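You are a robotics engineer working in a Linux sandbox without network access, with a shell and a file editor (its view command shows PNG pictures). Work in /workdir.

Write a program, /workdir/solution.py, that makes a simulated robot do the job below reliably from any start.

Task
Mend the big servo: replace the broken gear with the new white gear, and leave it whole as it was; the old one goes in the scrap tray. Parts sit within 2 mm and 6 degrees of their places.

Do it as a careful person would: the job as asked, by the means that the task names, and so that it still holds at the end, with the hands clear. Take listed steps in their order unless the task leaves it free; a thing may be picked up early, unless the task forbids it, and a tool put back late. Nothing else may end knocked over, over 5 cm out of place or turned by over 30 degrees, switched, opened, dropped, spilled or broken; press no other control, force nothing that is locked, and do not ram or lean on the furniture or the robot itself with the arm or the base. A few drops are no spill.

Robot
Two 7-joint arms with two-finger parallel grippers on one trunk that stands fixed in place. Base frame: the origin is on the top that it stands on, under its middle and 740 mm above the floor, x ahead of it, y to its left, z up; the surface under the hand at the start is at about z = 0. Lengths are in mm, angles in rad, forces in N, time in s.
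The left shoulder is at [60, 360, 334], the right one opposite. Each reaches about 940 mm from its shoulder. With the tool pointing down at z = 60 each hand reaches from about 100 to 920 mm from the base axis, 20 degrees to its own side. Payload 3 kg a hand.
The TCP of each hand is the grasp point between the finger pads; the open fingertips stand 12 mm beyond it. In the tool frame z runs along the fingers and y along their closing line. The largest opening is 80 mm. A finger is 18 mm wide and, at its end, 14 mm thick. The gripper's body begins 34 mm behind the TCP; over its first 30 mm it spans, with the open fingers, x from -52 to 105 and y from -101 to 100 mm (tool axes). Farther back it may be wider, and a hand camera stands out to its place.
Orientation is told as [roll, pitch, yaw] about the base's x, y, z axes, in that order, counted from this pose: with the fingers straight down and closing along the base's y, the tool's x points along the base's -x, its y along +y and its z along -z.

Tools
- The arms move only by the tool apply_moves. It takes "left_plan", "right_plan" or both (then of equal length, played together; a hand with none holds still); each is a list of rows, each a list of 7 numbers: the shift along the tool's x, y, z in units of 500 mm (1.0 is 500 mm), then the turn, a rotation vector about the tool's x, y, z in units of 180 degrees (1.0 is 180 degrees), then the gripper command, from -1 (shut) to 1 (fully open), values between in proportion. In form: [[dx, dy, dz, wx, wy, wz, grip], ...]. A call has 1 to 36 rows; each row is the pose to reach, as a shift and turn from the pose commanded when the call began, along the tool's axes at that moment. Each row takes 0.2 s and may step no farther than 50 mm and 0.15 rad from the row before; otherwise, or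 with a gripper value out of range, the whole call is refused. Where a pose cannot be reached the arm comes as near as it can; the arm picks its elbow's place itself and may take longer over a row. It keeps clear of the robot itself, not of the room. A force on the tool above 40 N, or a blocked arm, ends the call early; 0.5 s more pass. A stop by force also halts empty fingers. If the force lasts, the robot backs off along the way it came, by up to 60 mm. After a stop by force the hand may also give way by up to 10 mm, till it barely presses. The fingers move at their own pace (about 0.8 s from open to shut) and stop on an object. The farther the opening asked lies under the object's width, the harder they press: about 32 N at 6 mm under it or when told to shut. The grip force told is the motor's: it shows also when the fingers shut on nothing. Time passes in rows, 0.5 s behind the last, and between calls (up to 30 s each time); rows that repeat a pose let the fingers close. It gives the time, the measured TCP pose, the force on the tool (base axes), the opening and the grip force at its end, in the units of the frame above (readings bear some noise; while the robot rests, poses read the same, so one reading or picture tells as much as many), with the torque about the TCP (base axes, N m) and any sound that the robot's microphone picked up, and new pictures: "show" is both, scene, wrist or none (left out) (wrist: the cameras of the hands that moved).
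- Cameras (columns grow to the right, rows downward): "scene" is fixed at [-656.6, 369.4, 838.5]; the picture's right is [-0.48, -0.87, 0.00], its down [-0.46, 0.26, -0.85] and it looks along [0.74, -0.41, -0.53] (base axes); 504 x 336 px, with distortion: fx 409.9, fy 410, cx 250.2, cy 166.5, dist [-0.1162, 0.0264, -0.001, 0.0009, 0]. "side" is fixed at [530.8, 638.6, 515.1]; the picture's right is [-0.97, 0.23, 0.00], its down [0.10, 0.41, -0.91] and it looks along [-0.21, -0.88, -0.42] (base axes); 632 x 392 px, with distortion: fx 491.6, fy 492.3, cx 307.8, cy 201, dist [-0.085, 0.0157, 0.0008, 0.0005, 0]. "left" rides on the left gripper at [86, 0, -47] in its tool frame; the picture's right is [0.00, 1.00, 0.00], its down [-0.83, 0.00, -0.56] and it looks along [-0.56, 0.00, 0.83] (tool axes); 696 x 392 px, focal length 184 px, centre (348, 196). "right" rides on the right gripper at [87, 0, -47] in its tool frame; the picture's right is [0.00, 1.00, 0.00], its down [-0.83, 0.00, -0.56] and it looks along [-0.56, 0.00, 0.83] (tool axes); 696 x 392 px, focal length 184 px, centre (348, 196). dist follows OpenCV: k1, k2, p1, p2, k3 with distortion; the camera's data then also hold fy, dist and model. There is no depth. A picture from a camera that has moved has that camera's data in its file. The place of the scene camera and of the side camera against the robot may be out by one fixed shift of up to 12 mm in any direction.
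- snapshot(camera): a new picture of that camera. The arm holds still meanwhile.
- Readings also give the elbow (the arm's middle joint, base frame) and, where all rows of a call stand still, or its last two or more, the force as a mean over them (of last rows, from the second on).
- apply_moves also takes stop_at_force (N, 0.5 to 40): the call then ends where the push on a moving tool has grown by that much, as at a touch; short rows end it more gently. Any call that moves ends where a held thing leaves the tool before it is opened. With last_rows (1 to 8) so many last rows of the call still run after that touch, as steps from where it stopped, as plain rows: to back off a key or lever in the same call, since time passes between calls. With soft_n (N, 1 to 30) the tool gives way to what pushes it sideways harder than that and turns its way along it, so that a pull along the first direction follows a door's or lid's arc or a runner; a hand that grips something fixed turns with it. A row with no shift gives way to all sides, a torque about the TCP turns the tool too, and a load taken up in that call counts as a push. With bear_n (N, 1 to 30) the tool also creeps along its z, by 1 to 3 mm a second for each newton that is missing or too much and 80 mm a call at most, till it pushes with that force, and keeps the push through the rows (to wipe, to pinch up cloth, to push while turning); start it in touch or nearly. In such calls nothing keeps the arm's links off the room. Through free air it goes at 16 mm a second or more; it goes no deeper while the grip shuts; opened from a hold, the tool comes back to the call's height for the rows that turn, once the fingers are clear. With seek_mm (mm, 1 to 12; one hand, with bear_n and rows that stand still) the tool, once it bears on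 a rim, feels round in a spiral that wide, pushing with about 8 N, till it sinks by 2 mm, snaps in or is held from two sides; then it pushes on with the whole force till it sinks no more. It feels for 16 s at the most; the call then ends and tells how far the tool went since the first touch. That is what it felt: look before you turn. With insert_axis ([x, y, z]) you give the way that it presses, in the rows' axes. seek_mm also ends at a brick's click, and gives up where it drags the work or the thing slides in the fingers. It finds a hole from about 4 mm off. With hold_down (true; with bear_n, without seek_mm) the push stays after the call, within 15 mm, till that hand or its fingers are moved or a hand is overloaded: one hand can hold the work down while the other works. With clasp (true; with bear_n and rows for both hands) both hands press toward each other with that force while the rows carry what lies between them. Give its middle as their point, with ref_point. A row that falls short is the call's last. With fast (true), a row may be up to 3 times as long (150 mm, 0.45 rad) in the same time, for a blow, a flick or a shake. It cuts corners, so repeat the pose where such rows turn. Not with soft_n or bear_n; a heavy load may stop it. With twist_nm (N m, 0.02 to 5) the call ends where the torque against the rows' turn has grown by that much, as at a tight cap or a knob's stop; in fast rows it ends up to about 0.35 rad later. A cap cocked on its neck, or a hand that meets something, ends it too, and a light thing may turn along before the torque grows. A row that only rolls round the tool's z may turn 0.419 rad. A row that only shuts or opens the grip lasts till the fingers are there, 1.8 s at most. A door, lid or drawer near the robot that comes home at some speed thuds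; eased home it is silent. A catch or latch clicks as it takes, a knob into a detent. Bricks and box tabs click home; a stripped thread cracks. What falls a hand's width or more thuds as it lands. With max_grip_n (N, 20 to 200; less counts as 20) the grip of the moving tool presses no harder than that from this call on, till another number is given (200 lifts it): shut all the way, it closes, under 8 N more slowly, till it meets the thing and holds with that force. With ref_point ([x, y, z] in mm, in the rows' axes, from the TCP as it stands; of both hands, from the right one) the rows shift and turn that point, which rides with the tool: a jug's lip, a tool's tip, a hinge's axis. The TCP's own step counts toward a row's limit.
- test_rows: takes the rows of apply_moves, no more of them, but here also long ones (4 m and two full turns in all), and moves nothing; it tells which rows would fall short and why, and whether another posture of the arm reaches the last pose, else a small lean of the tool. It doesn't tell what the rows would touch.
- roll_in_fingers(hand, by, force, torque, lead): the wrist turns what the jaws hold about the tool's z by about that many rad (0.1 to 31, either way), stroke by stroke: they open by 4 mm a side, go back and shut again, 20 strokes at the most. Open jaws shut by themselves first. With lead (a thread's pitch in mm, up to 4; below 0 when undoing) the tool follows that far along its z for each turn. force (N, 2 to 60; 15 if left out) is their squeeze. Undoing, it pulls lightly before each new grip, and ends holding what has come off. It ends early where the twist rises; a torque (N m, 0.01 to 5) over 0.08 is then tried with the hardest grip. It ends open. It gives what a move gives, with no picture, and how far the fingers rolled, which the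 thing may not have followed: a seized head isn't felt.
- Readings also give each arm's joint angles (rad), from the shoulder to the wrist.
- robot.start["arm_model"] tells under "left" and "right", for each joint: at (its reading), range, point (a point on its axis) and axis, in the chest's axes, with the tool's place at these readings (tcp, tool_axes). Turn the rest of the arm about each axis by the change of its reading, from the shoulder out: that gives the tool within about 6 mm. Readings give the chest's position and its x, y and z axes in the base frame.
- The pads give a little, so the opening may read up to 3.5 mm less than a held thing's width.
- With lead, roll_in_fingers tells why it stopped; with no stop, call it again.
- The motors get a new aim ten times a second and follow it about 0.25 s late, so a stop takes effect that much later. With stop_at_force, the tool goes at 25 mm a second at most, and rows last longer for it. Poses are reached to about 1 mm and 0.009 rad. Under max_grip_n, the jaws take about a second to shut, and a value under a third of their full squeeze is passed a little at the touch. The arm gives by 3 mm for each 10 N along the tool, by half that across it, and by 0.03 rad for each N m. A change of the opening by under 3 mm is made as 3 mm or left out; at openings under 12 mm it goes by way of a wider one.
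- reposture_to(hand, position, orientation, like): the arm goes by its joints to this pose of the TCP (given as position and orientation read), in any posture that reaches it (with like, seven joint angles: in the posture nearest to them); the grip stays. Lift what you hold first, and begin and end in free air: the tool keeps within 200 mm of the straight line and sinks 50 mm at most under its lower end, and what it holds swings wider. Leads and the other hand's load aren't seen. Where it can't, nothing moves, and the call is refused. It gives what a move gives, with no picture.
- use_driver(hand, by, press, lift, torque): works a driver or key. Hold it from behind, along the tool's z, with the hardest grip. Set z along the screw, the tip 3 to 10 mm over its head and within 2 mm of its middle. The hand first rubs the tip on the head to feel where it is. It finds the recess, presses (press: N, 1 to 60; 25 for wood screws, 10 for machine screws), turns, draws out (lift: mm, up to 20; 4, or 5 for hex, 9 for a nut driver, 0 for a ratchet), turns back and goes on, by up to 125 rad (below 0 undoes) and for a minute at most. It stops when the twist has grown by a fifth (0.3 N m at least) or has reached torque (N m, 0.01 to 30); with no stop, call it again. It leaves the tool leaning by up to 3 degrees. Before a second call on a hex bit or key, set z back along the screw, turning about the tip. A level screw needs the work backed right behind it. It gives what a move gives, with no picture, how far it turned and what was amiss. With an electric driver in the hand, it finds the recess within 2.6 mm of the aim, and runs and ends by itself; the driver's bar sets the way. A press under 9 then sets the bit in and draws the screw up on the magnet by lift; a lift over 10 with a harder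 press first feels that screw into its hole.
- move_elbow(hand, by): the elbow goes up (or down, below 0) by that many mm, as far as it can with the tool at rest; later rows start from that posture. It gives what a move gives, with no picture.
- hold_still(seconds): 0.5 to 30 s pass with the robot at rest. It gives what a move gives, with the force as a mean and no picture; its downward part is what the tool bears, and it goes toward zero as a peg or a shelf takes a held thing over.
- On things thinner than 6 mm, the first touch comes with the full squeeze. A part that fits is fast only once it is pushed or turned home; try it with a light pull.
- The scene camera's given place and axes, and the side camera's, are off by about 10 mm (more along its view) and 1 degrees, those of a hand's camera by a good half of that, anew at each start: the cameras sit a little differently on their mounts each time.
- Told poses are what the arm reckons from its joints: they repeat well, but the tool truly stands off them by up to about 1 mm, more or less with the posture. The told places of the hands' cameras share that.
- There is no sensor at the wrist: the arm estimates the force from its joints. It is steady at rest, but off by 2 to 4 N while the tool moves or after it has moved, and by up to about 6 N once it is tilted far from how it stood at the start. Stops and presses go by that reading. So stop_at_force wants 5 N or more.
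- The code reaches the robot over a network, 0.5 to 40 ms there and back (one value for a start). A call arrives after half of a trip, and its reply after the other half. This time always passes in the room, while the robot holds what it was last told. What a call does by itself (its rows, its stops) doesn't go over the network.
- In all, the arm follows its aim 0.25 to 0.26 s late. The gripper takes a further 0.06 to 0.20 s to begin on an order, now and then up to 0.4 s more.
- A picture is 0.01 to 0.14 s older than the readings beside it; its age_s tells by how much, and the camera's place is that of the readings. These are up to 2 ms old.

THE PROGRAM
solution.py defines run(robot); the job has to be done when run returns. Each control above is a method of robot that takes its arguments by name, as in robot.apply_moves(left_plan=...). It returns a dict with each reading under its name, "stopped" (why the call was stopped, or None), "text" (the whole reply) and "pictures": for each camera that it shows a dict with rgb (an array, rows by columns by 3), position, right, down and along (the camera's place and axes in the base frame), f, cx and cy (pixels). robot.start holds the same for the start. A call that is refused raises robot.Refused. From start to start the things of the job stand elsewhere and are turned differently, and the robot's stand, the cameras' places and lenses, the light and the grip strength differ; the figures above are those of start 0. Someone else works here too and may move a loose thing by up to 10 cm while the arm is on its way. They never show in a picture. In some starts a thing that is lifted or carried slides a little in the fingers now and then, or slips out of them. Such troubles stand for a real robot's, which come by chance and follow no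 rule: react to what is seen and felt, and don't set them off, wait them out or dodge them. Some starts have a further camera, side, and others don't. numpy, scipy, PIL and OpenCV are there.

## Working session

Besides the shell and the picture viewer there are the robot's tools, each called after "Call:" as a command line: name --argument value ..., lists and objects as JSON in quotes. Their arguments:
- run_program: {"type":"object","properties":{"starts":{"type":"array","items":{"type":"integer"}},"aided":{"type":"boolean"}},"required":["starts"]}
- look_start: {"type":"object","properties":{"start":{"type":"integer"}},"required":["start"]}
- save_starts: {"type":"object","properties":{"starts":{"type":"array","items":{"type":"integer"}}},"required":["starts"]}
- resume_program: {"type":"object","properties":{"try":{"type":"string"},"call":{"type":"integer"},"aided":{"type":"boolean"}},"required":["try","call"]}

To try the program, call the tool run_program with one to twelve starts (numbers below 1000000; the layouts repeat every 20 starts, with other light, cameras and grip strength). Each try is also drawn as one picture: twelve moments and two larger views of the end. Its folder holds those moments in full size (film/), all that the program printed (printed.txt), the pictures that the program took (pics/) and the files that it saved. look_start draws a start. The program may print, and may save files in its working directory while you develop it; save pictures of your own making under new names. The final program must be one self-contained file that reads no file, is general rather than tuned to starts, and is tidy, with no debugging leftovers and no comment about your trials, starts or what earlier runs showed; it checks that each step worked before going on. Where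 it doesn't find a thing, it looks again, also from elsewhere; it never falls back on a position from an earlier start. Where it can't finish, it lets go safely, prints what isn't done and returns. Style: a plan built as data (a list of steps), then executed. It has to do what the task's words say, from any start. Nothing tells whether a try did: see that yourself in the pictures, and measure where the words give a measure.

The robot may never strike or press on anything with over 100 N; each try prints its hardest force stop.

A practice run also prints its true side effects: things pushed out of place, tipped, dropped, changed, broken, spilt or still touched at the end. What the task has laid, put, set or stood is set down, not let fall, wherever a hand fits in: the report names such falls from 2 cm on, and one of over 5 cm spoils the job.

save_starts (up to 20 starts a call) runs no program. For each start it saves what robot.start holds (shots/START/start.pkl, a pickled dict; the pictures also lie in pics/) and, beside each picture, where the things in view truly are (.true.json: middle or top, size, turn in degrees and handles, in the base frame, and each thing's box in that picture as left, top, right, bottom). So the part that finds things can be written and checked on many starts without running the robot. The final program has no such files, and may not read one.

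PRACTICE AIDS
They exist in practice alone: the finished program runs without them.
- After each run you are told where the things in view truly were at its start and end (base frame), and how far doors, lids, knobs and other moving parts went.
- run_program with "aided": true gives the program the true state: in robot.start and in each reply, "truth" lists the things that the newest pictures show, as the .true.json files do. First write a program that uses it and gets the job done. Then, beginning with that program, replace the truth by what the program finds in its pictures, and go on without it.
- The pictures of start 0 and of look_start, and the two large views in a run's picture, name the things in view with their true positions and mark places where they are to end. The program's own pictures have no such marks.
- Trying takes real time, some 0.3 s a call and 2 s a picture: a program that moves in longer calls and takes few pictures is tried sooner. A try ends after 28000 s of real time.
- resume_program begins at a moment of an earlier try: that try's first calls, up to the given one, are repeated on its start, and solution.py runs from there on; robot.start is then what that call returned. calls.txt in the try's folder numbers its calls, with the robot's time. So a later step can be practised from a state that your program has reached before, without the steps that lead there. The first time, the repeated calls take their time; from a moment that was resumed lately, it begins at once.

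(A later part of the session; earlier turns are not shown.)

```bash
cd /workdir && cat src/c_vision.py src/d_things.py
```

```text
# ---------------------------------------------------------------- seeing

COMPASS = rings(1.0, 0)[:, :2]


def balanced(rgb):
    """The picture with the colour of its largest plain area, the table, made grey."""
    pixels = rgb[::6, ::6].reshape(-1, 3).astype(float)
    pixels = pixels[pixels.sum(1) > 90]
    shares = pixels / pixels.sum(1, keepdims=True)
    cast = np.median(shares, 0)
    for spread in (0.03, 0.015):
        cast = shares[np.abs(shares - cast).max(1) < spread].mean(0)
    return np.maximum(rgb / (3 * cast), 1).astype(np.float32)


@dataclass(frozen=True)
class Tint:
    hue: float          # degrees
    spread: float
    saturation: float   # the least that counts

    def strength(self, rgb, zoom=1):
        """How strongly each pixel shows the colour; 0 where it does not."""
        smooth = cv2.GaussianBlur(rgb, (0, 0), 0.4 * zoom)
        hue, saturation, value = cv2.split(cv2.cvtColor(smooth + 1, cv2.COLOR_RGB2HSV))
        match = np.clip(2 - 2 * np.abs((hue - self.hue + 180) % 360 - 180) / self.spread, 0, 1)
        return np.where(saturation * match > self.saturation, saturation * value * match, 0).astype(np.float32)


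RED, ORANGE = Tint(-8, 22, 0.2), Tint(20, 12, 0.4)


@dataclass(frozen=True)
class Mark:
    """Round edges about a part's pin hole."""
    height: float
    radii: tuple        # below 0 where the inside is the darker side
    blur: float
    clear: float = 0.9  # how much of these edges shows in a good view


class View:
    """A picture of a hand's camera, with what is needed to relate it to the room."""

    def __init__(self, picture, hand):
        self.rgb, self.hand = balanced(picture["rgb"]), hand
        self.told_place = np.array(picture["position"], float)
        self.told_axes = np.array([picture["right"], picture["down"], picture["along"]], float).T
        self.focal, self.centre = picture["f"], np.array([picture["cx"], picture["cy"]], float)
        self.size = np.array(self.rgb.shape[1::-1])

    def camera(self):
        mount = self.hand.mount
        return self.told_place + self.told_axes @ mount[:3], self.told_axes @ turn(*mount[3:])

    def project(self, points):
        place, axes = self.camera()
        seen = (points - place) @ axes
        return self.centre + self.focal * seen[..., :2] / np.maximum(seen[..., 2:], 1e-3)

    def in_line(self, point, z):
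        """The point at height z that lies in line with the given one."""
        place = self.camera()[0]
        return point + (place - point) * (z - point[..., 2:]) / (place[2] - point[..., 2:])

    def sample(self, points):
        """The colours at a grid of points; black outside the picture."""
        pixels = self.project(points).astype(np.float32)
        return cv2.remap(self.rgb, pixels[..., 0], pixels[..., 1], cv2.INTER_LINEAR)

    def lightness(self, points, weights):
        return np.log((self.sample(points) @ weights).clip(0) + 25)

    def mark_scores(self, grid, mark, weights):
        """How well, up to about 1, the edges round each point of a level grid follow a mark."""
        pitch = grid[1, 0, 0] - grid[0, 0, 0]
        blur = mark.blur / pitch
        shown = cv2.erode((self.sample(grid).min(-1) > 0).astype(np.uint8), np.ones((2 * round(2 * blur) + 3,) * 2))
        slopes = np.array(np.gradient(cv2.GaussianBlur(self.lightness(grid, weights), (0, 0), blur), pitch))
        slopes *= shown / (np.linalg.norm(slopes, axis=0) + 0.025)
        size = math.ceil(np.abs(mark.radii).max() / pitch + 2 * blur)
        offsets = np.mgrid[-size:size + 1, -size:size + 1]
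        distance = np.linalg.norm(offsets, axis=0)
        bands = [np.sign(radius) * np.exp(-((distance - abs(radius) / pitch) / blur) ** 2) for radius in mark.radii]
        kernels = -offsets / distance.clip(1) * np.mean([band / abs(band.sum()) for band in bands], 0) / mark.clear
        return sum(cv2.filter2D(slope, -1, kernel, borderType=cv2.BORDER_CONSTANT)
                   for slope, kernel in zip(slopes, kernels))

    def find_mark(self, mark, weights, near, reach):
        """The middle of a mark within reach of a point, and its score."""
        grid = grid_round(near, reach + np.abs(mark.radii).max() + 3, 0.25)
        return peak(self.mark_scores(grid, mark, weights) * (np.linalg.norm(grid - near, axis=-1) < reach), grid)

    def sketch(self, solids, middle, pitch):
        """The edges of some solids as they would show on a level grid round a point, weighed to add up to 1."""
        outlines = [(self.in_line(solid, middle[Z]) - middle)[:, 1::-1] / pitch
                    for solid in sorted(solids, key=lambda solid: -np.linalg.norm(solid.mean(0) - self.camera()[0]))]
        size = math.ceil(np.abs(np.vstack(outlines)).max()) + 4
        image = np.zeros((2 * size + 1,) * 2, np.float32)
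        for shade, corners in enumerate(outlines, 1):
            cv2.fillConvexPoly(image, cv2.convexHull((corners + size).round().astype(np.int32)), shade)
        edges = edge_directions(image, 0.2)
        return edges / np.linalg.norm(edges, axis=0).sum()

    def outline(self, points, tint, slack):
        """How far the patch of a colour near these points extends in each direction; NaN where it is cut off."""
        expected = self.project(points)
        low = np.clip(expected.min(0) - slack, 0, self.size).astype(int)
        high = np.clip(expected.max(0) + slack, 0, self.size).astype(int)
        if (high - low).min() < 8:
            return None
        zoom = 3
        crop = cv2.resize(self.rgb[low[1]:high[1], low[0]:high[0]], None, fx=zoom, fy=zoom,
                          interpolation=cv2.INTER_CUBIC)
        strength = tint.strength(crop, zoom)
        mask = strength > 0.45 * cv2.dilate(strength, np.ones((4 * zoom + 1,) * 2))
        mask = cv2.morphologyEx(mask.astype(np.uint8), cv2.MORPH_OPEN, np.ones((2 * zoom - 1,) * 2))
        edges = cv2.findContours(mask, cv2.RETR_EXTERNAL, cv2.CHAIN_APPROX_NONE)[0]
        area = cv2.contourArea(cv2.convexHull(expected.astype(np.float32))) * zoom ** 2
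        edges = [(edge[:, 0] + 0.5) / zoom - 0.5 + low for edge in edges if cv2.contourArea(edge) > 0.3 * area]
        if not edges:
            return None
        edge = min(edges, key=lambda e: np.linalg.norm(e.mean(0) - expected.mean(0)))
        extent = edge @ COMPASS.T
        farthest = edge[extent.argmax(0)]
        whole = (farthest > low + 1).all(1) & (farthest < high - 2).all(1)
        return np.where(whole, extent.max(0), np.nan) if whole.mean() > 0.4 else None

    def misfit(self, points, outline):
        return ((self.project(points) @ COMPASS.T).max(0) - outline)[~np.isnan(outline)]


def edge_directions(image, faint):
    """The directions of an image's edges, doubled so that it does not matter which side is the lighter one."""
    x, y = np.gradient(cv2.GaussianBlur(image, (0, 0), 1.0))
    return np.array([x * x - y * y, 2 * x * y]) / (x * x + y * y + faint ** 2)


def peak(scores, grid):
    """Where on a grid the scores are highest, to a fraction of its pitch, and how high."""
    i, j = np.unravel_index(scores.argmax(), scores.shape)
    near = np.s_[max(i - 3, 0):i + 4, max(j - 3, 0):j + 4]
    weights = np.exp(25 * (scores[near] / max(scores[i, j], 1e-6) - 1).clip(-5))
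    return np.average(grid[near], (0, 1), weights), scores[i, j]


def crossing(views, points):
    """Where the lines of sight through some points meet, and by how much they miss."""
    rows, targets = [0.01 * np.eye(3)], [0.01 * points[0]]
    for view, point in zip(views, points):
        sight = point - view.camera()[0]
        rows.append(np.eye(3) - np.outer(sight, sight) / (sight @ sight))
        targets.append(rows[-1] @ point)
    point, miss, *_ = np.linalg.lstsq(np.vstack(rows), np.concatenate(targets), rcond=None)
    return point, math.sqrt(miss.sum())


def sightings(views, shape, pose, tint, slack):
    """The views that show a patch of this colour near a shape, each with its outline."""
    found = [(view, view.outline(placed(shape, pose), tint, slack)) for view in views]
    return [(view, outline) for view, outline in found if outline is not None]


def fit_pose(seen, shape, guess, free):
    """The pose in which a shape fills the sighted outlines best, and the pixels that are left over."""
    pose = guess.copy()

    def misfit(values):
        pose[list(free)] = values[1:]
        points = placed(shape, pose)
        return np.concatenate([view.misfit(points, outline) + values[0] for view, outline in seen]
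                              + [values[:1]])

    best = least_squares(misfit, np.r_[0.0, guess[list(free)]], loss="soft_l1", f_scale=0.4, x_scale="jac").x
    return pose, float(np.abs(misfit(best)).mean())


def fit_mount(hand, seen, shape, guess):
    """Set the camera's mount so that all sightings agree on one upright shape; gives its pose and the misfit."""
    pose = guess.copy()

    def misfit(values):
        hand.mount, pose[:2] = values[:6], values[6:8]
        points = placed(shape, pose)
        leash = values[:6] / [15, 15, 25, 0.015, 0.015, 0.015]
        return np.concatenate([view.misfit(points, outline) + values[8] for view, outline in seen]
                              + [leash, values[8:]])

    best = least_squares(misfit, np.r_[hand.mount, guess[:2], 0.0], loss="soft_l1", f_scale=0.4, x_scale="jac").x
    return pose, float(np.abs(misfit(best)).mean())


CELL = 2.0
TABLE = lattice(np.arange(20, 640, CELL), np.arange(-480, 440, CELL), 0).reshape(310, 460, 3)


def patches(mask, least, most):
    """The patches of a mask over TABLE that have a fitting area, largest first, each as its points."""
    _, labels, stats, _ = cv2.connectedComponentsWithStats(mask.astype(np.uint8))
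    areas = stats[:, cv2.CC_STAT_AREA] * CELL ** 2
    order = [i for i in np.argsort(-areas) if i > 0 and least < areas[i] < most]
    return [TABLE[labels == i] for i in order]


def box_round(points):
    """The level pose of the smallest rectangle round some points, its x along the longer side."""
    (x, y), (a, b), angle = cv2.minAreaRect(points[:, :2].astype(np.float32))
    return level_pose(x, y, yaw=math.radians(angle if a > b else angle + 90))


def mean_over(views, feature, z=0.0):
    """A feature of the colours at height z over TABLE, averaged over the views, less its usual value."""
    colours = [view.sample(TABLE + z * UP) for view in views]
    shown = [cv2.erode((c.sum(-1) > 0).astype(np.uint8), np.ones((3, 3))) for c in colours]
    total, count = sum(feature(c) * s for c, s in zip(colours, shown)), sum(shown)
    mean = total / np.maximum(count, 1)
    return np.where(count > 0, mean - np.median(mean[count > 0]), 0).astype(np.float32)


def find_edges(image, depth, yaws, least):
    """The level pose at which a figure's edges step up most in an image over TABLE, or None.

    depth(x, y) tells how far a point lies inside the figure."""
    offsets = grid_round(np.zeros(3), 220, CELL)[..., :2]
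    best_score, best = least, None
    for yaw in yaws:
        inside = depth(*np.moveaxis(offsets @ turn(z=yaw)[:2, :2], -1, 0))
        kernel = inside * np.exp(-(inside / 4) ** 2)
        kernel = np.where(kernel > 0, kernel / kernel.clip(min=0).sum(), -kernel / kernel.clip(max=0).sum())
        scores = cv2.filter2D(image, -1, kernel, borderType=cv2.BORDER_CONSTANT)
        point, score = peak(scores[30:-30], TABLE[30:-30])
        if score > best_score:
            best_score, best = score, level_pose(*point, yaw=yaw)
    return best


def bare_reach(views):
    """How far plain, empty table extends round each point of TABLE."""
    reaches = []
    for view in views:
        colours = view.sample(TABLE)
        light = cv2.GaussianBlur(np.log(colours + 15), (0, 0), 1.5)
        plain = (np.linalg.norm(np.gradient(light, axis=(0, 1)), axis=0).max(-1) < 0.04) \
            & (np.ptp(light, axis=-1) < 0.16) & (colours.min(-1) > 0)
        reaches.append(CELL * cv2.distanceTransform(plain.astype(np.uint8), cv2.DIST_L2, 3))
    return np.max(reaches, 0)


def find_leaflet(views):
    """The foot of the leaning leaflet, x pointing away: a long step from the table to the paper."""
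    light = mean_over(views, lambda rgb: np.log(rgb.mean(-1) + 10))
    return find_edges(light, lambda x, y: np.where(np.abs(y) < LEAFLET_WIDTH / 2, x, 0),
                      np.radians(np.arange(-40, 41, 1.0)), 0.15)


def find_mat(views):
    def greenness(rgb):
        return np.clip((rgb @ [-0.5, 1, -0.5]) / (rgb.mean(-1) + 10), -0.02, 0.1)

    return find_edges(mean_over(views, greenness, MAT_TOP),
                      lambda x, y: np.minimum(MAT_SIZE[0] / 2 - np.abs(x), MAT_SIZE[1] / 2 - np.abs(y)),
                      np.radians(np.arange(-90, 90, 1.5)), 0.03)


# ---------------------------------------------------------------- the things

PIN_TOP, SHAFT_TOP, MIDDLE_PIN = 70.5, 86.0, 19.0
LEAFLET_WIDTH, LEAFLET_HEIGHT = 420.0, 265.0
MAT_SIZE, MAT_TOP = (160.0, 150.0), 6.0
TRAY_FLOOR_SIZE, TRAY_FLOOR = (88.0, 68.0), 4.0
CLUTTER_HEIGHT = 32.0   # allowed for other things that lie on the table

# Shapes, as points. The servo and its parts are reckoned from their pin holes, x toward the servo's far end.
TO_MIDDLE = np.array([17.0, 0.0, 0.0])
DISC = rings(17, 4, 10)
GEAR = np.vstack([rings(12.8, 0, 4, count=24), rings(6, 10, count=12)])
OUTPUT_GEAR = np.vstack([rings(12.8, 0, 5, count=24), rings(9, 11, count=12), rings(4, 24, count=8)])
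COVER = np.vstack([slab(64, 32, 29), slab(84, 28, 11)]) + TO_MIDDLE
CASE = np.vstack([np.vstack([slab(122, 64, 10), slab(88, 36, 28), slab(64, 32, 48)]) + TO_MIDDLE,
                  GEAR + [MIDDLE_PIN, 0, 48], lattice((0, MIDDLE_PIN), 0, PIN_TOP)])
TRAY = np.vstack([rounded(100, 80, 8, 20), rounded(92, 72, 6, 0)])
TRAY_WALL = np.vstack([frame(100, 80, 20), frame(90, 70, 12)])
MAT = np.vstack([frame(*MAT_SIZE, MAT_TOP)] + [np.vstack([rings(7, 14, count=16), 19 * UP]) + post
                                               for post in lattice((-56.5, 0, 56.5), (-50, 0, 50), 0)])
LEAFLET = np.array([[x, y, np.interp(x, (0, 130, 150, 205), (0, LEAFLET_HEIGHT + 3, LEAFLET_HEIGHT + 3, 0))]
                    for x in np.arange(0, 206, 5) for y in np.linspace(-0.52, 0.52, 32) * LEAFLET_WIDTH])
ROBOT = np.vstack([rings(70, 50, count=24)] + [rings(95, 50, count=24) + [45, y, 0] for y in (-360, 360)])

# The same as solids, for telling how a part lies that has fallen over.
OUTPUT_SOLIDS = (rings(1.6, -0.2), rings(12.5, 0), rings(12.5, 0, 5), rings(9, 7, 13), rings(4, 13, 24),
                 *(rings(12.7, 0, 5, count=28)[[i, i + 1, i + 28, i + 29]] for i in range(0, 28, 2)))
COVER_SOLIDS = (lattice((-32, 32), (-16, 16), 0, 29), lattice((-30, 30), (-14, 14), 0),
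                lattice((-42, -32), (-14, 14), 8, 11), lattice((32, 42), (-14, 14), 8, 11))

# Weights of red, green and blue that make a part stand out.
GREYNESS, WHITENESS, COOLNESS, WARMTH, REDNESS, BLUENESS = np.array(
    [[0.33, 0.34, 0.33], [0, 0.3, 0.7], [-0.5, 0.5, 1], [1, 0.3, -0.6], [1, -1.6, 0.6], [-1.5, 0, 1.5]])
RIM, SMEARED_RIM, PIN_HOLE = Mark(3, (12.8,), 0.9), Mark(3, (13,), 0.6), Mark(10, (-1.9,), 0.5)
BEARING = Mark(11, (-5.5, 6.6, -7.8, 9), 0.4, 0.46)

# Light and dark points that tell how a part is turned.
DISC_HOLES = np.vstack([rings(radius, 10, count=8) for radius in (10.5, 14)])
DISC_PATTERN = DISC_HOLES @ turn(z=math.pi / 8), DISC_HOLES
COVER_PATTERN = tuple(lattice(np.arange(10, 46, 1.5), np.outer((-1, 1), ys), 29) for ys in ((14, 15.3), (16.7, 18)))


@dataclass(frozen=True)
class Grip:
    width: float        # between the jaws
    height: float       # of the tool's point over the underside
    along: float = 0.0
    skew: float = 0.0   # from across the part


PINION, WHEEL, UPTURNED_WHEEL = Grip(10.5, 17.1), Grip(24.5, 10.0), Grip(24.5, 14.0)
COVER_GRIPS = Grip(31.4, 24, 17), Grip(31.4, 24, -3), Grip(31.4, 24, 37), Grip(63.4, 28, 17, math.pi / 2)


@dataclass(frozen=True)
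class Fall:
    """A way in which a part may lie turned over about its x, and how it is rolled back."""
    tilt: float
    height: float       # of its underside's middle
    strokes: tuple = () # y and z of the fingertips, from where they first touch its top; the shorter way first


SIDE_STROKE = np.array([(-4, 32), (6, 34), (16, 33.5), (25, 30), (32, 25), (54, 25)])
RIM_STROKE = np.array([(18, 29), (29, 27.5), (37, 22.5), (43, 16), (64, 16)])
OUTPUT_FALLS = Fall(0, 0), Fall(2.04, 13.5, ([(-4, 24.5), (26, 24.5), (44, 24.5)],))
COVER_FALLS = (Fall(0, 0), Fall(math.pi / 2, 16, (SIDE_STROKE, SIDE_STROKE * [-1, 1] - [29, 0])),
               Fall(math.pi, 29, (RIM_STROKE, RIM_STROKE * [-1, 1])))


@dataclass(eq=False)
class Part:
    name: str
    shape: np.ndarray
    weights: np.ndarray
    marks: tuple            # the wide one first, the exact one last
    grip: Grip
    seat: float             # height of its underside on the servo
    entry: float = PIN_TOP  # height of its underside at which it meets its pin or shaft
    pin: float = 0.0        # along the servo
    snaps: bool = False
    other_grips: tuple = () # for where the usual one has no room
    boxy: bool = False      # can only be held square to its sides
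    pattern: tuple = None
    underside: tuple = None     # marks that show only when it lies upside down
    solids: tuple = ()
    falls: tuple = ()
    seated: bool = True
    upturned: bool = False
    home: np.ndarray = None
    pose: np.ndarray = None

    @property
    def tilted(self):
        return self.pose[[TILT_X, TILT_Y]].any()

    @property
    def askew(self):
        """Whether it has fallen on the servo, where it may lie tipped."""
        return self.pose[Z] > 40 and (self.pose != self.home).any()


def make_parts():
    return {part.name: part for part in (
        Part("disc", DISC, REDNESS, (Mark(7, (17,), 0.9), Mark(10, (-1.2,), 0.5)), Grip(33, 14), 79, SHAFT_TOP,
             snaps=True, pattern=DISC_PATTERN, underside=(Mark(3, (17,), 0.9), Mark(10, (-4.1, 7), 0.4))),
        Part("cover", COVER, BLUENESS, (Mark(29, (-5.4,), 0.7),), COVER_GRIPS[0], 48, SHAFT_TOP,
             snaps=True, other_grips=COVER_GRIPS[1:], boxy=True, pattern=COVER_PATTERN,
             solids=COVER_SOLIDS, falls=COVER_FALLS),
        Part("output gear", OUTPUT_GEAR, GREYNESS, (BEARING,), Grip(8.3, 25), 62,
             solids=OUTPUT_SOLIDS, falls=OUTPUT_FALLS),
        Part("brass gear", GEAR, WARMTH, (RIM, PIN_HOLE), PINION, 57.5, pin=MIDDLE_PIN),
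        Part("broken gear", GEAR, COOLNESS, (SMEARED_RIM, PIN_HOLE), PINION, 53),
        Part("white gear", GEAR, WHITENESS, (RIM, PIN_HOLE), PINION, 53, seated=False))}


def heading(views, part, pose):
    """The yaw at which a part's pattern shows best; of those that look alike, the one nearest to the pose's."""
    span = 180 if part.boxy else 22.5
    yaws = pose[YAW] + np.radians(np.arange(-span, span, 0.5))
    light, dark = (np.array([points @ turn(z=yaw).T for yaw in yaws]) + pose[:3] for points in part.pattern)
    contrast = sum((view.lightness(light, part.weights) - view.lightness(dark, part.weights)).mean(1) for view in views)
    return peak(contrast[:, None], yaws[:, None, None])[0][0]


def likeliest(view, part, middle, reach, ruled_out):
    """The level pose round a point, and at its height, that looks most like a part, and its score."""
    grid = grid_round(middle, reach, 0.6)
    scores = [view.mark_scores(grid + mark.height * UP, mark, part.weights) for mark in part.marks]
    scores = np.mean(scores[:1] + [cv2.dilate(score, np.ones((11, 11))) for score in scores[1:]], 0)
    top = part.marks[-1].height
    for point in ruled_out:
        scores[np.linalg.norm(grid + top * UP - view.in_line(point, middle[Z] + top), axis=-1) < 8] = 0
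    point, score = peak(scores, grid)
    return score, level_pose(*point, yaw=part.pose[YAW])


def likeliest_fall(views, part, foot):
    """The score, pose and fall that best explain the edges close to a point on the table."""
    size, fits = np.ptp(part.shape[:, X]), []
    pitch = math.sqrt(size) / 6.4
    for fall in part.falls:
        middle = foot + fall.height * UP
        grid = grid_round(middle, pitch * round(1.8 * size / pitch), pitch)
        inner = (np.abs(grid - middle) < 0.7 * size).all(-1)
        edges = [edge_directions(view.lightness(grid, part.weights), 0.015) for view in views]
        for yaw in np.linspace(0, 2 * math.pi, round(6 * math.sqrt(size)), endpoint=False):
            pose = np.r_[middle, fall.tilt * math.cos(yaw), fall.tilt * math.sin(yaw), yaw]
            solids = [placed(solid, pose) for solid in part.solids]
            scores = sum(cv2.filter2D(seen, -1, drawn, borderType=cv2.BORDER_CONSTANT) / len(views)
                         for view, both in zip(views, edges)
                         for seen, drawn in zip(both, view.sketch(solids, middle, pitch)))
            pose[:3], score = peak(scores * inner, grid)
            fits.append((score, pose, fall))
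    return max(fits, key=lambda fit: fit[0])


def middles_of(views, marks, weights, guess):
    """The middle of each mark, from close views; none if one of them does not show near the guess."""
    near, reach, middles = [guess[:3] + marks[0].height * UP] * len(views), 10.0, []
    for mark in marks:
        tries = [[view.find_mark(mark, weights, view.in_line(point, guess[Z] + mark.height + lift), reach)
                  for view, point in zip(views, near)] for lift in (0, 7, -7)]
        found = max(tries, key=lambda found: min(score for _, score in found))
        near, reach = [point for point, _ in found], 7.0
        middle, miss = crossing(views, near)
        if min(score for _, score in found) < 0.55 or miss > 1.5:
            return []
        middles.append(middle)
    return middles


def measure(views, part, guess):
    """The pose of a part from close views and whether it lies upside down, or None if it is not near the guess."""
    underside = middles_of(views, part.underside, part.weights, guess) if part.underside else []
    middles = underside or middles_of(views, part.marks, part.weights, guess)
    if not middles or middles[-1][Z] < part.marks[-1].height - 6:
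        return None
    pose, upturned = level_pose(0, 0, yaw=guess[YAW]), bool(underside)
    if part.grip is PINION:
        x, y, z = (middles[1] - middles[0]) / (PIN_HOLE.height - RIM.height)
        upturned = z < 0.5
        if math.hypot(x, y) > 0.17 and not upturned:
            pose[[TILT_X, TILT_Y]] = -y, x
    pose[:3] = middles[-1] - axes_of(pose)[:, 2] * part.marks[-1].height
    if part.pattern:
        pose[YAW] = heading(views, part, pose)
    return pose, upturned


def clearance(points, aim, opening, hold=None):
    """The least distance between some points and the hand, with what it holds and all that lies behind it."""
    jaw = opening / 2
    blocks = [(-9, 9, jaw, jaw + 14, FINGERTIP), (-12, 12, jaw, jaw + 28, -8),
              (-52, 52, -101, 101, -34), (0, 105, -35, 35, -34)]
    if hold is not None:
        blocks.append(hold.block)
    x, y, z = ((points - aim[0]) @ aim[1]).T
    y = np.abs(y)
    least = 1000.0
    for back, front, inner, outer, end in blocks:
        gaps = np.array([np.maximum(back - x, x - front), np.maximum(inner - y, y - outer), z - end])
        least = np.min(np.linalg.norm(gaps.clip(min=0), axis=0) + gaps.max(0).clip(max=0), initial=least)
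    return least


class Hold:
    """How a part sits between the jaws; a tilted one comes level when it is set down."""

    def __init__(self, part, grip, hand):
        self.part, self.grip = part, grip
        self.early = 0.0    # by how much it met something too soon when it was last let down
        self.lean, self.height = math.asin(hand.aim[1][Z, X]), hand.position[Z] - part.pose[Z] + 10 * part.askew
        self.makeshift = grip is not part.grip or part.upturned or part.askew or abs(self.lean) > 0.1   # to move it
        yaw, quarter = part.pose[YAW] - yaw_of(hand.axes), math.pi / 2
        self.axes = pointing(0, self.lean).T @ turn(z=round(yaw / quarter) * quarter if part.boxy else yaw)
        self.offset = (part.pose[:3] - hand.position) @ hand.axes
        self.offset[Y] = -grip.along * self.axes[Y, X]
        x, y, _ = np.abs(part.shape @ self.axes.T + self.offset).max(0)
        self.block = -x, x, -y, y, self.offset[Z] + (6 if self.makeshift else 0)

    def aim_for(self, pose):
        axes = axes_of(pose) @ self.axes.T
        return pose[:3] - axes @ self.offset, axes

    def pose_at(self, aim):
        x, y, _ = aim[1] @ self.axes[:, 0]
        return level_pose(*aim[0] + aim[1] @ self.offset, yaw=math.atan2(y, x))
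```

```bash
cd /workdir && sed -n 1,330p src/e_job.py
```

```text
# ---------------------------------------------------------------- the job

OVERVIEW_HEIGHT = LEAFLET_HEIGHT + FINGERTIP + 15
OVERVIEWS = [(400, -130, math.pi / 2), (300, -30, 0.0), (250, 90, 0.0), (290, 200, math.pi / 2)]    # x, y, yaw
OVERVIEW_SHIFTS = [(0, 0), (-30, 35), (25, -25)]     # for looking again from elsewhere
OTHER = {"left": "right", "right": "left"}
HOVER = 35.0        # over a grip; this clears any loose part
LOW_CARRY = 135.0   # a height of the tool that lifts any part over the servo

# Looks at the disc that fix the camera's mount: turn of the wrist, and where the disc lies in the tool's axes.
MOUNT_LOOKS = [(0, (65, 0, 80)), (0, (45, 45, 35)), (1.0, (70, -30, 45)), (1.0, (0, 0, 28)), (0, (0, 0, 28)),
               (0, (45, -45, 35)), (-1.2, (0, 0, 28)), (-1.2, (70, 30, 45)), (0, (87, 0, 45))]
SWINGS = (0, 0.5, -0.5, 1.0, -1.0, 1.6, -1.6, 2.1, -2.1, 2.6, -2.6, math.pi)
FEELS = ((0, 0), (0.9, 0), (-0.9, 0), (0, 0.9), (0, -0.9), (1.9, 0), (-1.9, 0))    # round a pin, along and across
LEANS = (0.45, -0.25, 0.7)
LOOKS = ((0, 0.2), (0.45, 0.1), (0.2, -0.2), (0.45, -0.3), (0, 0.6))    # lean of the tool, slant of the line of sight


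class Job:
    def __init__(self, robot):
        self.hands = {side: Hand(robot, side) for side in ("right", "left")}
        self.hand = self.hands["right"]
        self.parts = make_parts()
        self.fixed = {"robot": ROBOT}
        self.servo = self.tray = self.mat = self.leaflet = self.bare = self.working_yaw = None
        self.hold = None
        self.shifts = itertools.cycle(OVERVIEW_SHIFTS)

    # -------- getting about

    def others(self, *parts):
        """All but the given parts, as far as it is known where they lie."""
        return [other for other in self.parts.values() if other.pose is not None and other not in parts]

    def obstacles(self, but=None):
        lying = self.others(but, self.hold and self.hold.part)
        return np.vstack([*self.fixed.values(), *(placed(part.shape, part.pose) for part in lying)])

    def room(self, points, aim):
        return clearance(points, aim, self.hand.opening, self.hold)

    def route(self, *stops):
        """Aims from the hand by way of some stops to the last one, no higher than they have to be to clear things."""
        hand, points = self.hand, self.obstacles()
        start, goal = hand.aim, stops[-1]
        lowest = min(start[0][Z], goal[0][Z])
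        stops = [(np.r_[position[:2], lowest], axes) for position, axes in (start, *stops)]
        aims = stops[:1] + [aim for leg in itertools.pairwise(stops) for aim in hand.path(*leg, 25.0)]
        needs = np.array([next((lift for lift in range(0, 300, 8) if self.room(points, raised(aim, lift)) > ROOM), 300)
                          for aim in aims], float)
        needs = np.maximum(needs, np.maximum(np.r_[needs[1:], 0], np.r_[0, needs[:-1]]))
        needs[[0, -1]] = np.maximum(needs[[0, -1]], [start[0][Z] - lowest, goal[0][Z] - lowest])
        index = np.arange(len(aims))
        aims = [raised(aim, (needs - 25 * np.abs(index - i)).max()) for i, aim in enumerate(aims)]
        return hand.path(start, aims[0], 25.0) + aims[1:] + hand.path(aims[-1], goal, 25.0)

    def routes(self, goal):
        """The direct route, after one nearer the shoulder if that keeps a load lower; then one that turns the hand
        over the servo, where it has room."""
        direct = self.route(goal)
        if self.hold and top_of(direct) > LOW_CARRY:
            nearer = self.route(*(self.hand.drawn_in(direct[len(direct) * i // 10]) for i in (3, 7)), goal)
            if top_of(nearer) < top_of(direct) - 20:
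                yield nearer
        yield direct
        if self.servo is not None:
            middle = self.servo[:3] + [30, 30, 0]
            yield self.route(*((middle, pointing(yaw_of(aim[1]))) for aim in (self.hand.aim, goal)), goal)

    def way(self, *goals):
        """A route that the arm can follow to the first goal and on through the others, or None."""
        hand = self.hand
        if not all(hand.comfortable(goal) for goal in goals):
            return None
        onward = [aim for leg in itertools.pairwise(goals) for aim in hand.path(*leg, 25.0)]
        leaflet = self.fixed.get("leaflet", ())
        return next((aims for aims in self.routes(goals[0]) if hand.reaches(aims + onward, leaflet)), None)

    def can_sink_to(self, aim):
        return self.way(raised(aim, HOVER), aim) is not None

    def go(self, goal):
        arrived = self.hand.travel(self.way(goal) or list(self.routes(goal))[-1])
        self.check_hold()
        if not arrived:
            raise Setback(f"the {self.hand.side} hand was stopped on its way")

    def use(self, side):
        if self.hand.side != side:
            self.rest()
            self.hand = self.hands[side]

    def rest(self):
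        self.go(self.hand.resting)

    def natural_yaw(self, part, pose):
        """The yaw at which the right hand takes a part that lies so, to put it back turned as it was."""
        return self.working_yaw + pose[YAW] - part.home[YAW]

    # -------- learning the bench

    def survey(self):
        for hand in self.hands.values():
            hand.mount = np.zeros(6)
            hand.rise(max(0, OVERVIEW_HEIGHT - hand.aim[0][Z]))
        self.hand = self.hands["left"]
        self.use("right")
        shift = np.array([*next(self.shifts), OVERVIEW_HEIGHT])
        views = [self.look_from((shift + [x, y, 0], pointing(yaw))) for x, y, yaw in OVERVIEWS]
        self.find_servo(views)
        self.learn_mount(views)
        self.mat, self.bare = find_mat(views), bare_reach(views)
        if self.mat is None or not self.find_tray(views):
            raise Setback("the mat or the tray is not in sight")
        self.fixed["mat"] = placed(MAT, self.mat)
        self.fixed["clutter"] = self.clutter(views)

    def in_the_open(self, points, shadow=0.0):
        """Which points of the table are not behind the leaflet, nor in a shadow that widens behind it."""
        x, y, _ = np.moveaxis((points - self.leaflet[:3]) @ axes_of(self.leaflet), -1, 0)
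        return (x < -4) | (np.abs(y) > LEAFLET_WIDTH / 2 + shadow * x)

    def place_leaflet(self, views):
        self.leaflet = find_leaflet(views)
        if self.leaflet is None:
            raise Setback("the leaflet is not in sight")
        self.fixed["leaflet"] = placed(LEAFLET, self.leaflet)

    def tinted(self, view, tint, least, most):
        return patches((tint.strength(view.sample(TABLE)) > 0) & self.in_the_open(TABLE, 1.2), least, most)[:1]

    def find_servo(self, views):
        disc = self.parts["disc"]
        self.place_leaflet(views)
        spots = [view.in_line(patch.mean(0), disc.seat + 8) for view in views
                 for patch in self.tinted(view, RED, 900, 3500)]
        if len(spots) < 2:
            raise Setback("the servo is not in sight")
        guess = level_pose(*np.median(spots, 0)[:2], disc.seat)
        self.place_servo(views, fit_mount(self.hand, sightings(views, DISC, guess, RED, 25), DISC, guess)[0])
        self.place_leaflet(views)

    def place_servo(self, views, disc_pose):
        disc, cover = self.parts["disc"], self.parts["cover"]
        x, y = disc_pose[:2]
        self.servo = level_pose(x, y, yaw=heading(views, cover, level_pose(x, y, cover.seat)))
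        self.fixed["servo"], self.working_yaw = placed(CASE, self.servo), self.hand.across(self.servo)
        for part in self.parts.values():
            part.home = level_pose(*placed(np.array([part.pin, 0, part.seat]), self.servo), self.servo[YAW])
            if part is disc:
                part.home[YAW] = heading(views, disc, part.home)
            if part.seated:
                part.pose = part.home

    def learn_mount(self, overviews):
        hand, pose = self.hand, self.parts["disc"].pose
        seen, views, misfit = sightings(overviews, DISC, pose, RED, 25), [], math.inf
        for swing, offset in MOUNT_LOOKS:
            axes = pointing(self.working_yaw + swing)
            goal = pose[:3] + 10 * UP - axes @ offset, axes
            if self.room(self.obstacles(), goal) > ROOM and self.way(goal):
                views.append(self.look_from(goal))
                seen += sightings(views[-1:], DISC, pose, RED, 35)
                pose, misfit = fit_mount(hand, seen, DISC, pose)
        if len(views) < 3 or len(seen) < 5 or misfit > 1:
            raise Setback("the camera does not get a clear sight of the disc")
        self.place_servo(views, pose)

    def find_tray(self, views):
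        found = [patch for view in views for patch in self.tinted(view, ORANGE, 4000, 16000)]
        guess = box_round(max(found, key=len)) if found else None
        seen = sightings(views, TRAY, guess, ORANGE, 15) if found else []
        if seen:
            self.tray = min((fit_pose(seen, TRAY, guess + level_pose(0, 0, yaw=yaw), (X, Y, YAW))
                             for yaw in (0, math.pi / 2)), key=lambda fit: fit[1])[0]
            self.fixed["tray"] = placed(TRAY_WALL, self.tray)
        return bool(seen)

    def clutter(self, views):
        """Points over whatever else stands on the table, and over its unmapped end."""
        known = cKDTree(np.vstack([points[:, :2] for name, points in self.fixed.items() if name != "clutter"]))
        shown = sum(view.sample(TABLE).min(-1) > 0 for view in views) > 2
        strange = shown & (self.bare == 0) & self.in_the_open(TABLE, 0.8) & (known.query(TABLE[..., :2])[0] > 40)
        strange = cv2.dilate(strange.astype(np.uint8), np.ones((15, 15))) > 0
        beyond = lattice(TABLE[::8, 0, X], TABLE[0, -1, Y] + np.arange(0, 120, 16), 0)
        return np.vstack([TABLE[::5, ::5][strange[::5, ::5]], beyond]) + CLUTTER_HEIGHT * UP

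    def find_new(self, name):
        part = self.parts[name]
        part.pose = level_pose(*self.mat[:2], MAT_TOP, part.home[YAW])
        self.locate(part, expected=False)

    # -------- finding parts

    def look_from(self, aim):
        self.go(aim)
        return self.hand.look()

    def look_down(self, point, yaw, heights, shifts=(0,), lowest=0.0):
        """Views from over a point, shifted sideways; none if the hand cannot get there."""
        points = np.vstack([self.obstacles(), ROBOT + 300 * UP])
        for (lean, slant), height, swing in itertools.product(LOOKS, heights, SWINGS):
            axes = pointing(yaw + swing, lean)
            camera = point + turn(z=yaw + swing) @ [-slant * height, 0, height]
            goals = [(camera + axes @ ([0, shift * height, 0] - CAMERA), axes) for shift in shifts]
            if all(goal[0][Z] > lowest and self.room(points, goal) > ROOM for goal in goals) and self.way(*goals):
                try:
                    return [self.look_from(goal) for goal in goals]
                except Setback:
                    if self.hand.reply["stopped"]:
                        raise
                    self.recover()  # the arm only fell short; another aim may do
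        return []

    def inspect(self, part, guess, swing=0.0):
        """Look closely where a part may lie. True if it is there; its pose is then known."""
        for _ in range(2):
            top = guess[:3] + part.marks[-1].height * UP
            views = self.look_down(top, self.natural_yaw(part, guess) + swing, (95, 120, 150), (-0.22, 0.22))
            found = views and measure(views, part, guess)
            if not found or any(np.linalg.norm(other.pose[:3] - found[0][:3]) < 12
                                for other in self.others(part) if not other.seated):
                return False
            part.pose, part.upturned = found
            if not part.tilted:     # it cannot lie deeper than what bears it
                part.pose[Z] = max(part.pose[Z], MAT_TOP * within(part.pose[:3], self.mat, MAT_SIZE) - 0.3)
            if np.linalg.norm(part.pose[:3] - guess[:3]) < 7:
                break
            guess = part.pose
        return True

    def sits(self, part):
        """Whether a part shows on its pin, turned as it was."""
        mark = part.marks[0]
        middle = part.home[:3] + mark.height * UP
        views = self.look_down(middle, self.working_yaw, (95, 120, 150))
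        if not views or (part.pattern and abs(wrap(heading(views, part, part.home) - part.home[YAW])) > 0.08):
            return False
        point, score = views[0].find_mark(mark, part.weights, middle, 6)
        return score > 0.5 and np.linalg.norm(point - middle) < 2

    def search(self, part, reach, swing):
        """Look over the table further and further round where a part was last. True once it is found."""
        last = part.pose[:3] * [1, 1, 0]
        ruled_out = [other.pose[:3] + other.marks[-1].height * UP for other in self.others(part)]
        places = grid_round(last, reach, 70).reshape(-1, 3)
        places = places[(places == places.clip(TABLE[0, 0], TABLE[-1, -1])).all(1) & self.in_the_open(places, 1.2)]
        for place in sorted(places, key=lambda place: np.linalg.norm(place - last)):
            for view in self.look_down(place, self.working_yaw + swing, (110, 150, 180, 210), lowest=50):
                areas = [(place + z * UP, 160) for z in (0, MAT_TOP + 2)]
                if np.linalg.norm(place[:2] - self.servo[:2]) < 130:
                    areas += [(self.servo[:3] + z * UP, 75) for z in range(24, 90, 8)]
                score, guess = max((likeliest(view, part, *area, ruled_out) for area in areas), key=lambda fit: fit[0])
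                scrapped = part.name == "white gear" and within(guess[:3], self.tray, TRAY_FLOOR_SIZE)
                if score > 0.65 and self.in_the_open(guess[:3]) and not scrapped:
                    if self.inspect(part, guess, swing):
                        return True
                    ruled_out.append(guess[:3] + part.marks[-1].height * UP)
        return False

    def fall_fits(self, part, point, reach):
        """Scores, poses and falls of a part round a point, the best first."""
        foot = np.r_[point[:2], MAT_TOP * within(point, self.mat, MAT_SIZE)]
        views = [view for swing in (0, 1.5)
                 for view in self.look_down(foot + 14 * UP, self.working_yaw + swing, (95, 120, 150), (-0.22, 0.22), 50)]
        feet = grid_round(foot, reach, 1.37 * np.ptp(part.shape[:, X])).reshape(-1, 3) if views else []
        return sorted((likeliest_fall(views, part, foot) for foot in feet), key=lambda fit: -fit[0])

    def choose_stroke(self, part, pose, fall):
        """The aims at which one of the hands can roll a fallen part back; that hand is then in use."""
        points, options = np.vstack([self.obstacles(but=part), ROBOT + 300 * UP]), []
        foot = level_pose(*pose[:2], pose[Z] - fall.height, pose[YAW])
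        for (rank, stroke), skew in itertools.product(enumerate(fall.strokes), np.radians(range(0, 360, 30))):
            aims = [(placed(np.array([0, y, z + FINGERTIP]), foot), pointing(pose[YAW] + skew)) for y, z in stroke]
            room = min(clearance(points, aim, 0) for aim in aims)
            if room > 3:
                options.append((rank * (100 if fall.tilt < 3 else 0) + 10 * abs(math.cos(skew)) - min(room, 40), aims))
        options.sort(key=lambda option: option[0])
        for side, (_, aims) in itertools.product(self.hands, options):
            self.use(side)
            if self.way(raised(aims[0], HOVER), *aims, raised(aims[-1], HOVER)):
                return aims
        raise Trouble(f"no hand gets at the fallen {part.name}")

    def roll(self, part, aims):
        """Press the shut fingers on a fallen part and draw them along, so that it tips over."""
        hand, first = self.hand, aims[0][0]
        self.go(raised(aims[0], HOVER))
        hand.set_jaws(0)
        if hand.move(raised(aims[0], 10), 5.0, stop_at_force=10) and hand.settle(raised(aims[0], 8)) \
                and abs(hand.lower(first[Z] - 7) - 7) < 4:
            shift = hand.aim[0] - first - 3 * UP
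            all(hand.move((point + shift, axes), 3.0, stop_at_force=25) for point, axes in aims)
        hand.rise(HOVER)
        part.pose = level_pose(*aims[1][0][:2], yaw=part.pose[YAW])

    def stand_up(self, part):
        """Roll a part back on its foot if it has fallen over near where it was last. True once it is seen to stand."""
        for _ in range(6 if part.falls else 0):
            guesses = self.fall_fits(part, part.pose[:3], 70)[:3]
            fits = [fit for _, guess, _ in guesses for fit in self.fall_fits(part, guess[:3], 0)]
            score, pose, fall = max(fits, key=lambda fit: fit[0], default=(0, None, None))
            if score < 0.24 or not fall.strokes:
                break
            self.roll(part, self.choose_stroke(part, pose, fall))
            self.use("right")
            self.hand.set_jaws(WIDEST)
            if self.search(part, 0, 0.0):
                return True
        return False

    def locate(self, part, expected=True):
        """Find a loose part: back on its pin, where it was last, near that place, or farther off from another side."""
        self.use("right")
        self.hand.set_jaws(WIDEST)
        if np.linalg.norm(part.pose[:2] - part.home[:2]) < 40 and self.sits(part):
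            part.pose, part.seated = part.home, True
        elif not ((expected and self.inspect(part, part.pose)) or self.search(part, 140, 0.0)
                  or self.stand_up(part) or self.search(part, 280, -math.pi / 2)):
            raise Trouble(f"the {part.name} is not to be found")

    # -------- holding

    def check_hold(self):
        if self.hold and self.hand.width < 0.4 * self.hold.grip.width:
            part, under = self.hold.part, self.hold.pose_at(self.hand.aim)
            part.pose, self.hold = level_pose(*under[:2], yaw=under[YAW]), None
            raise Setback(f"the {part.name} slipped from the fingers")

    def ways_to_hold(self, part, leans):
```

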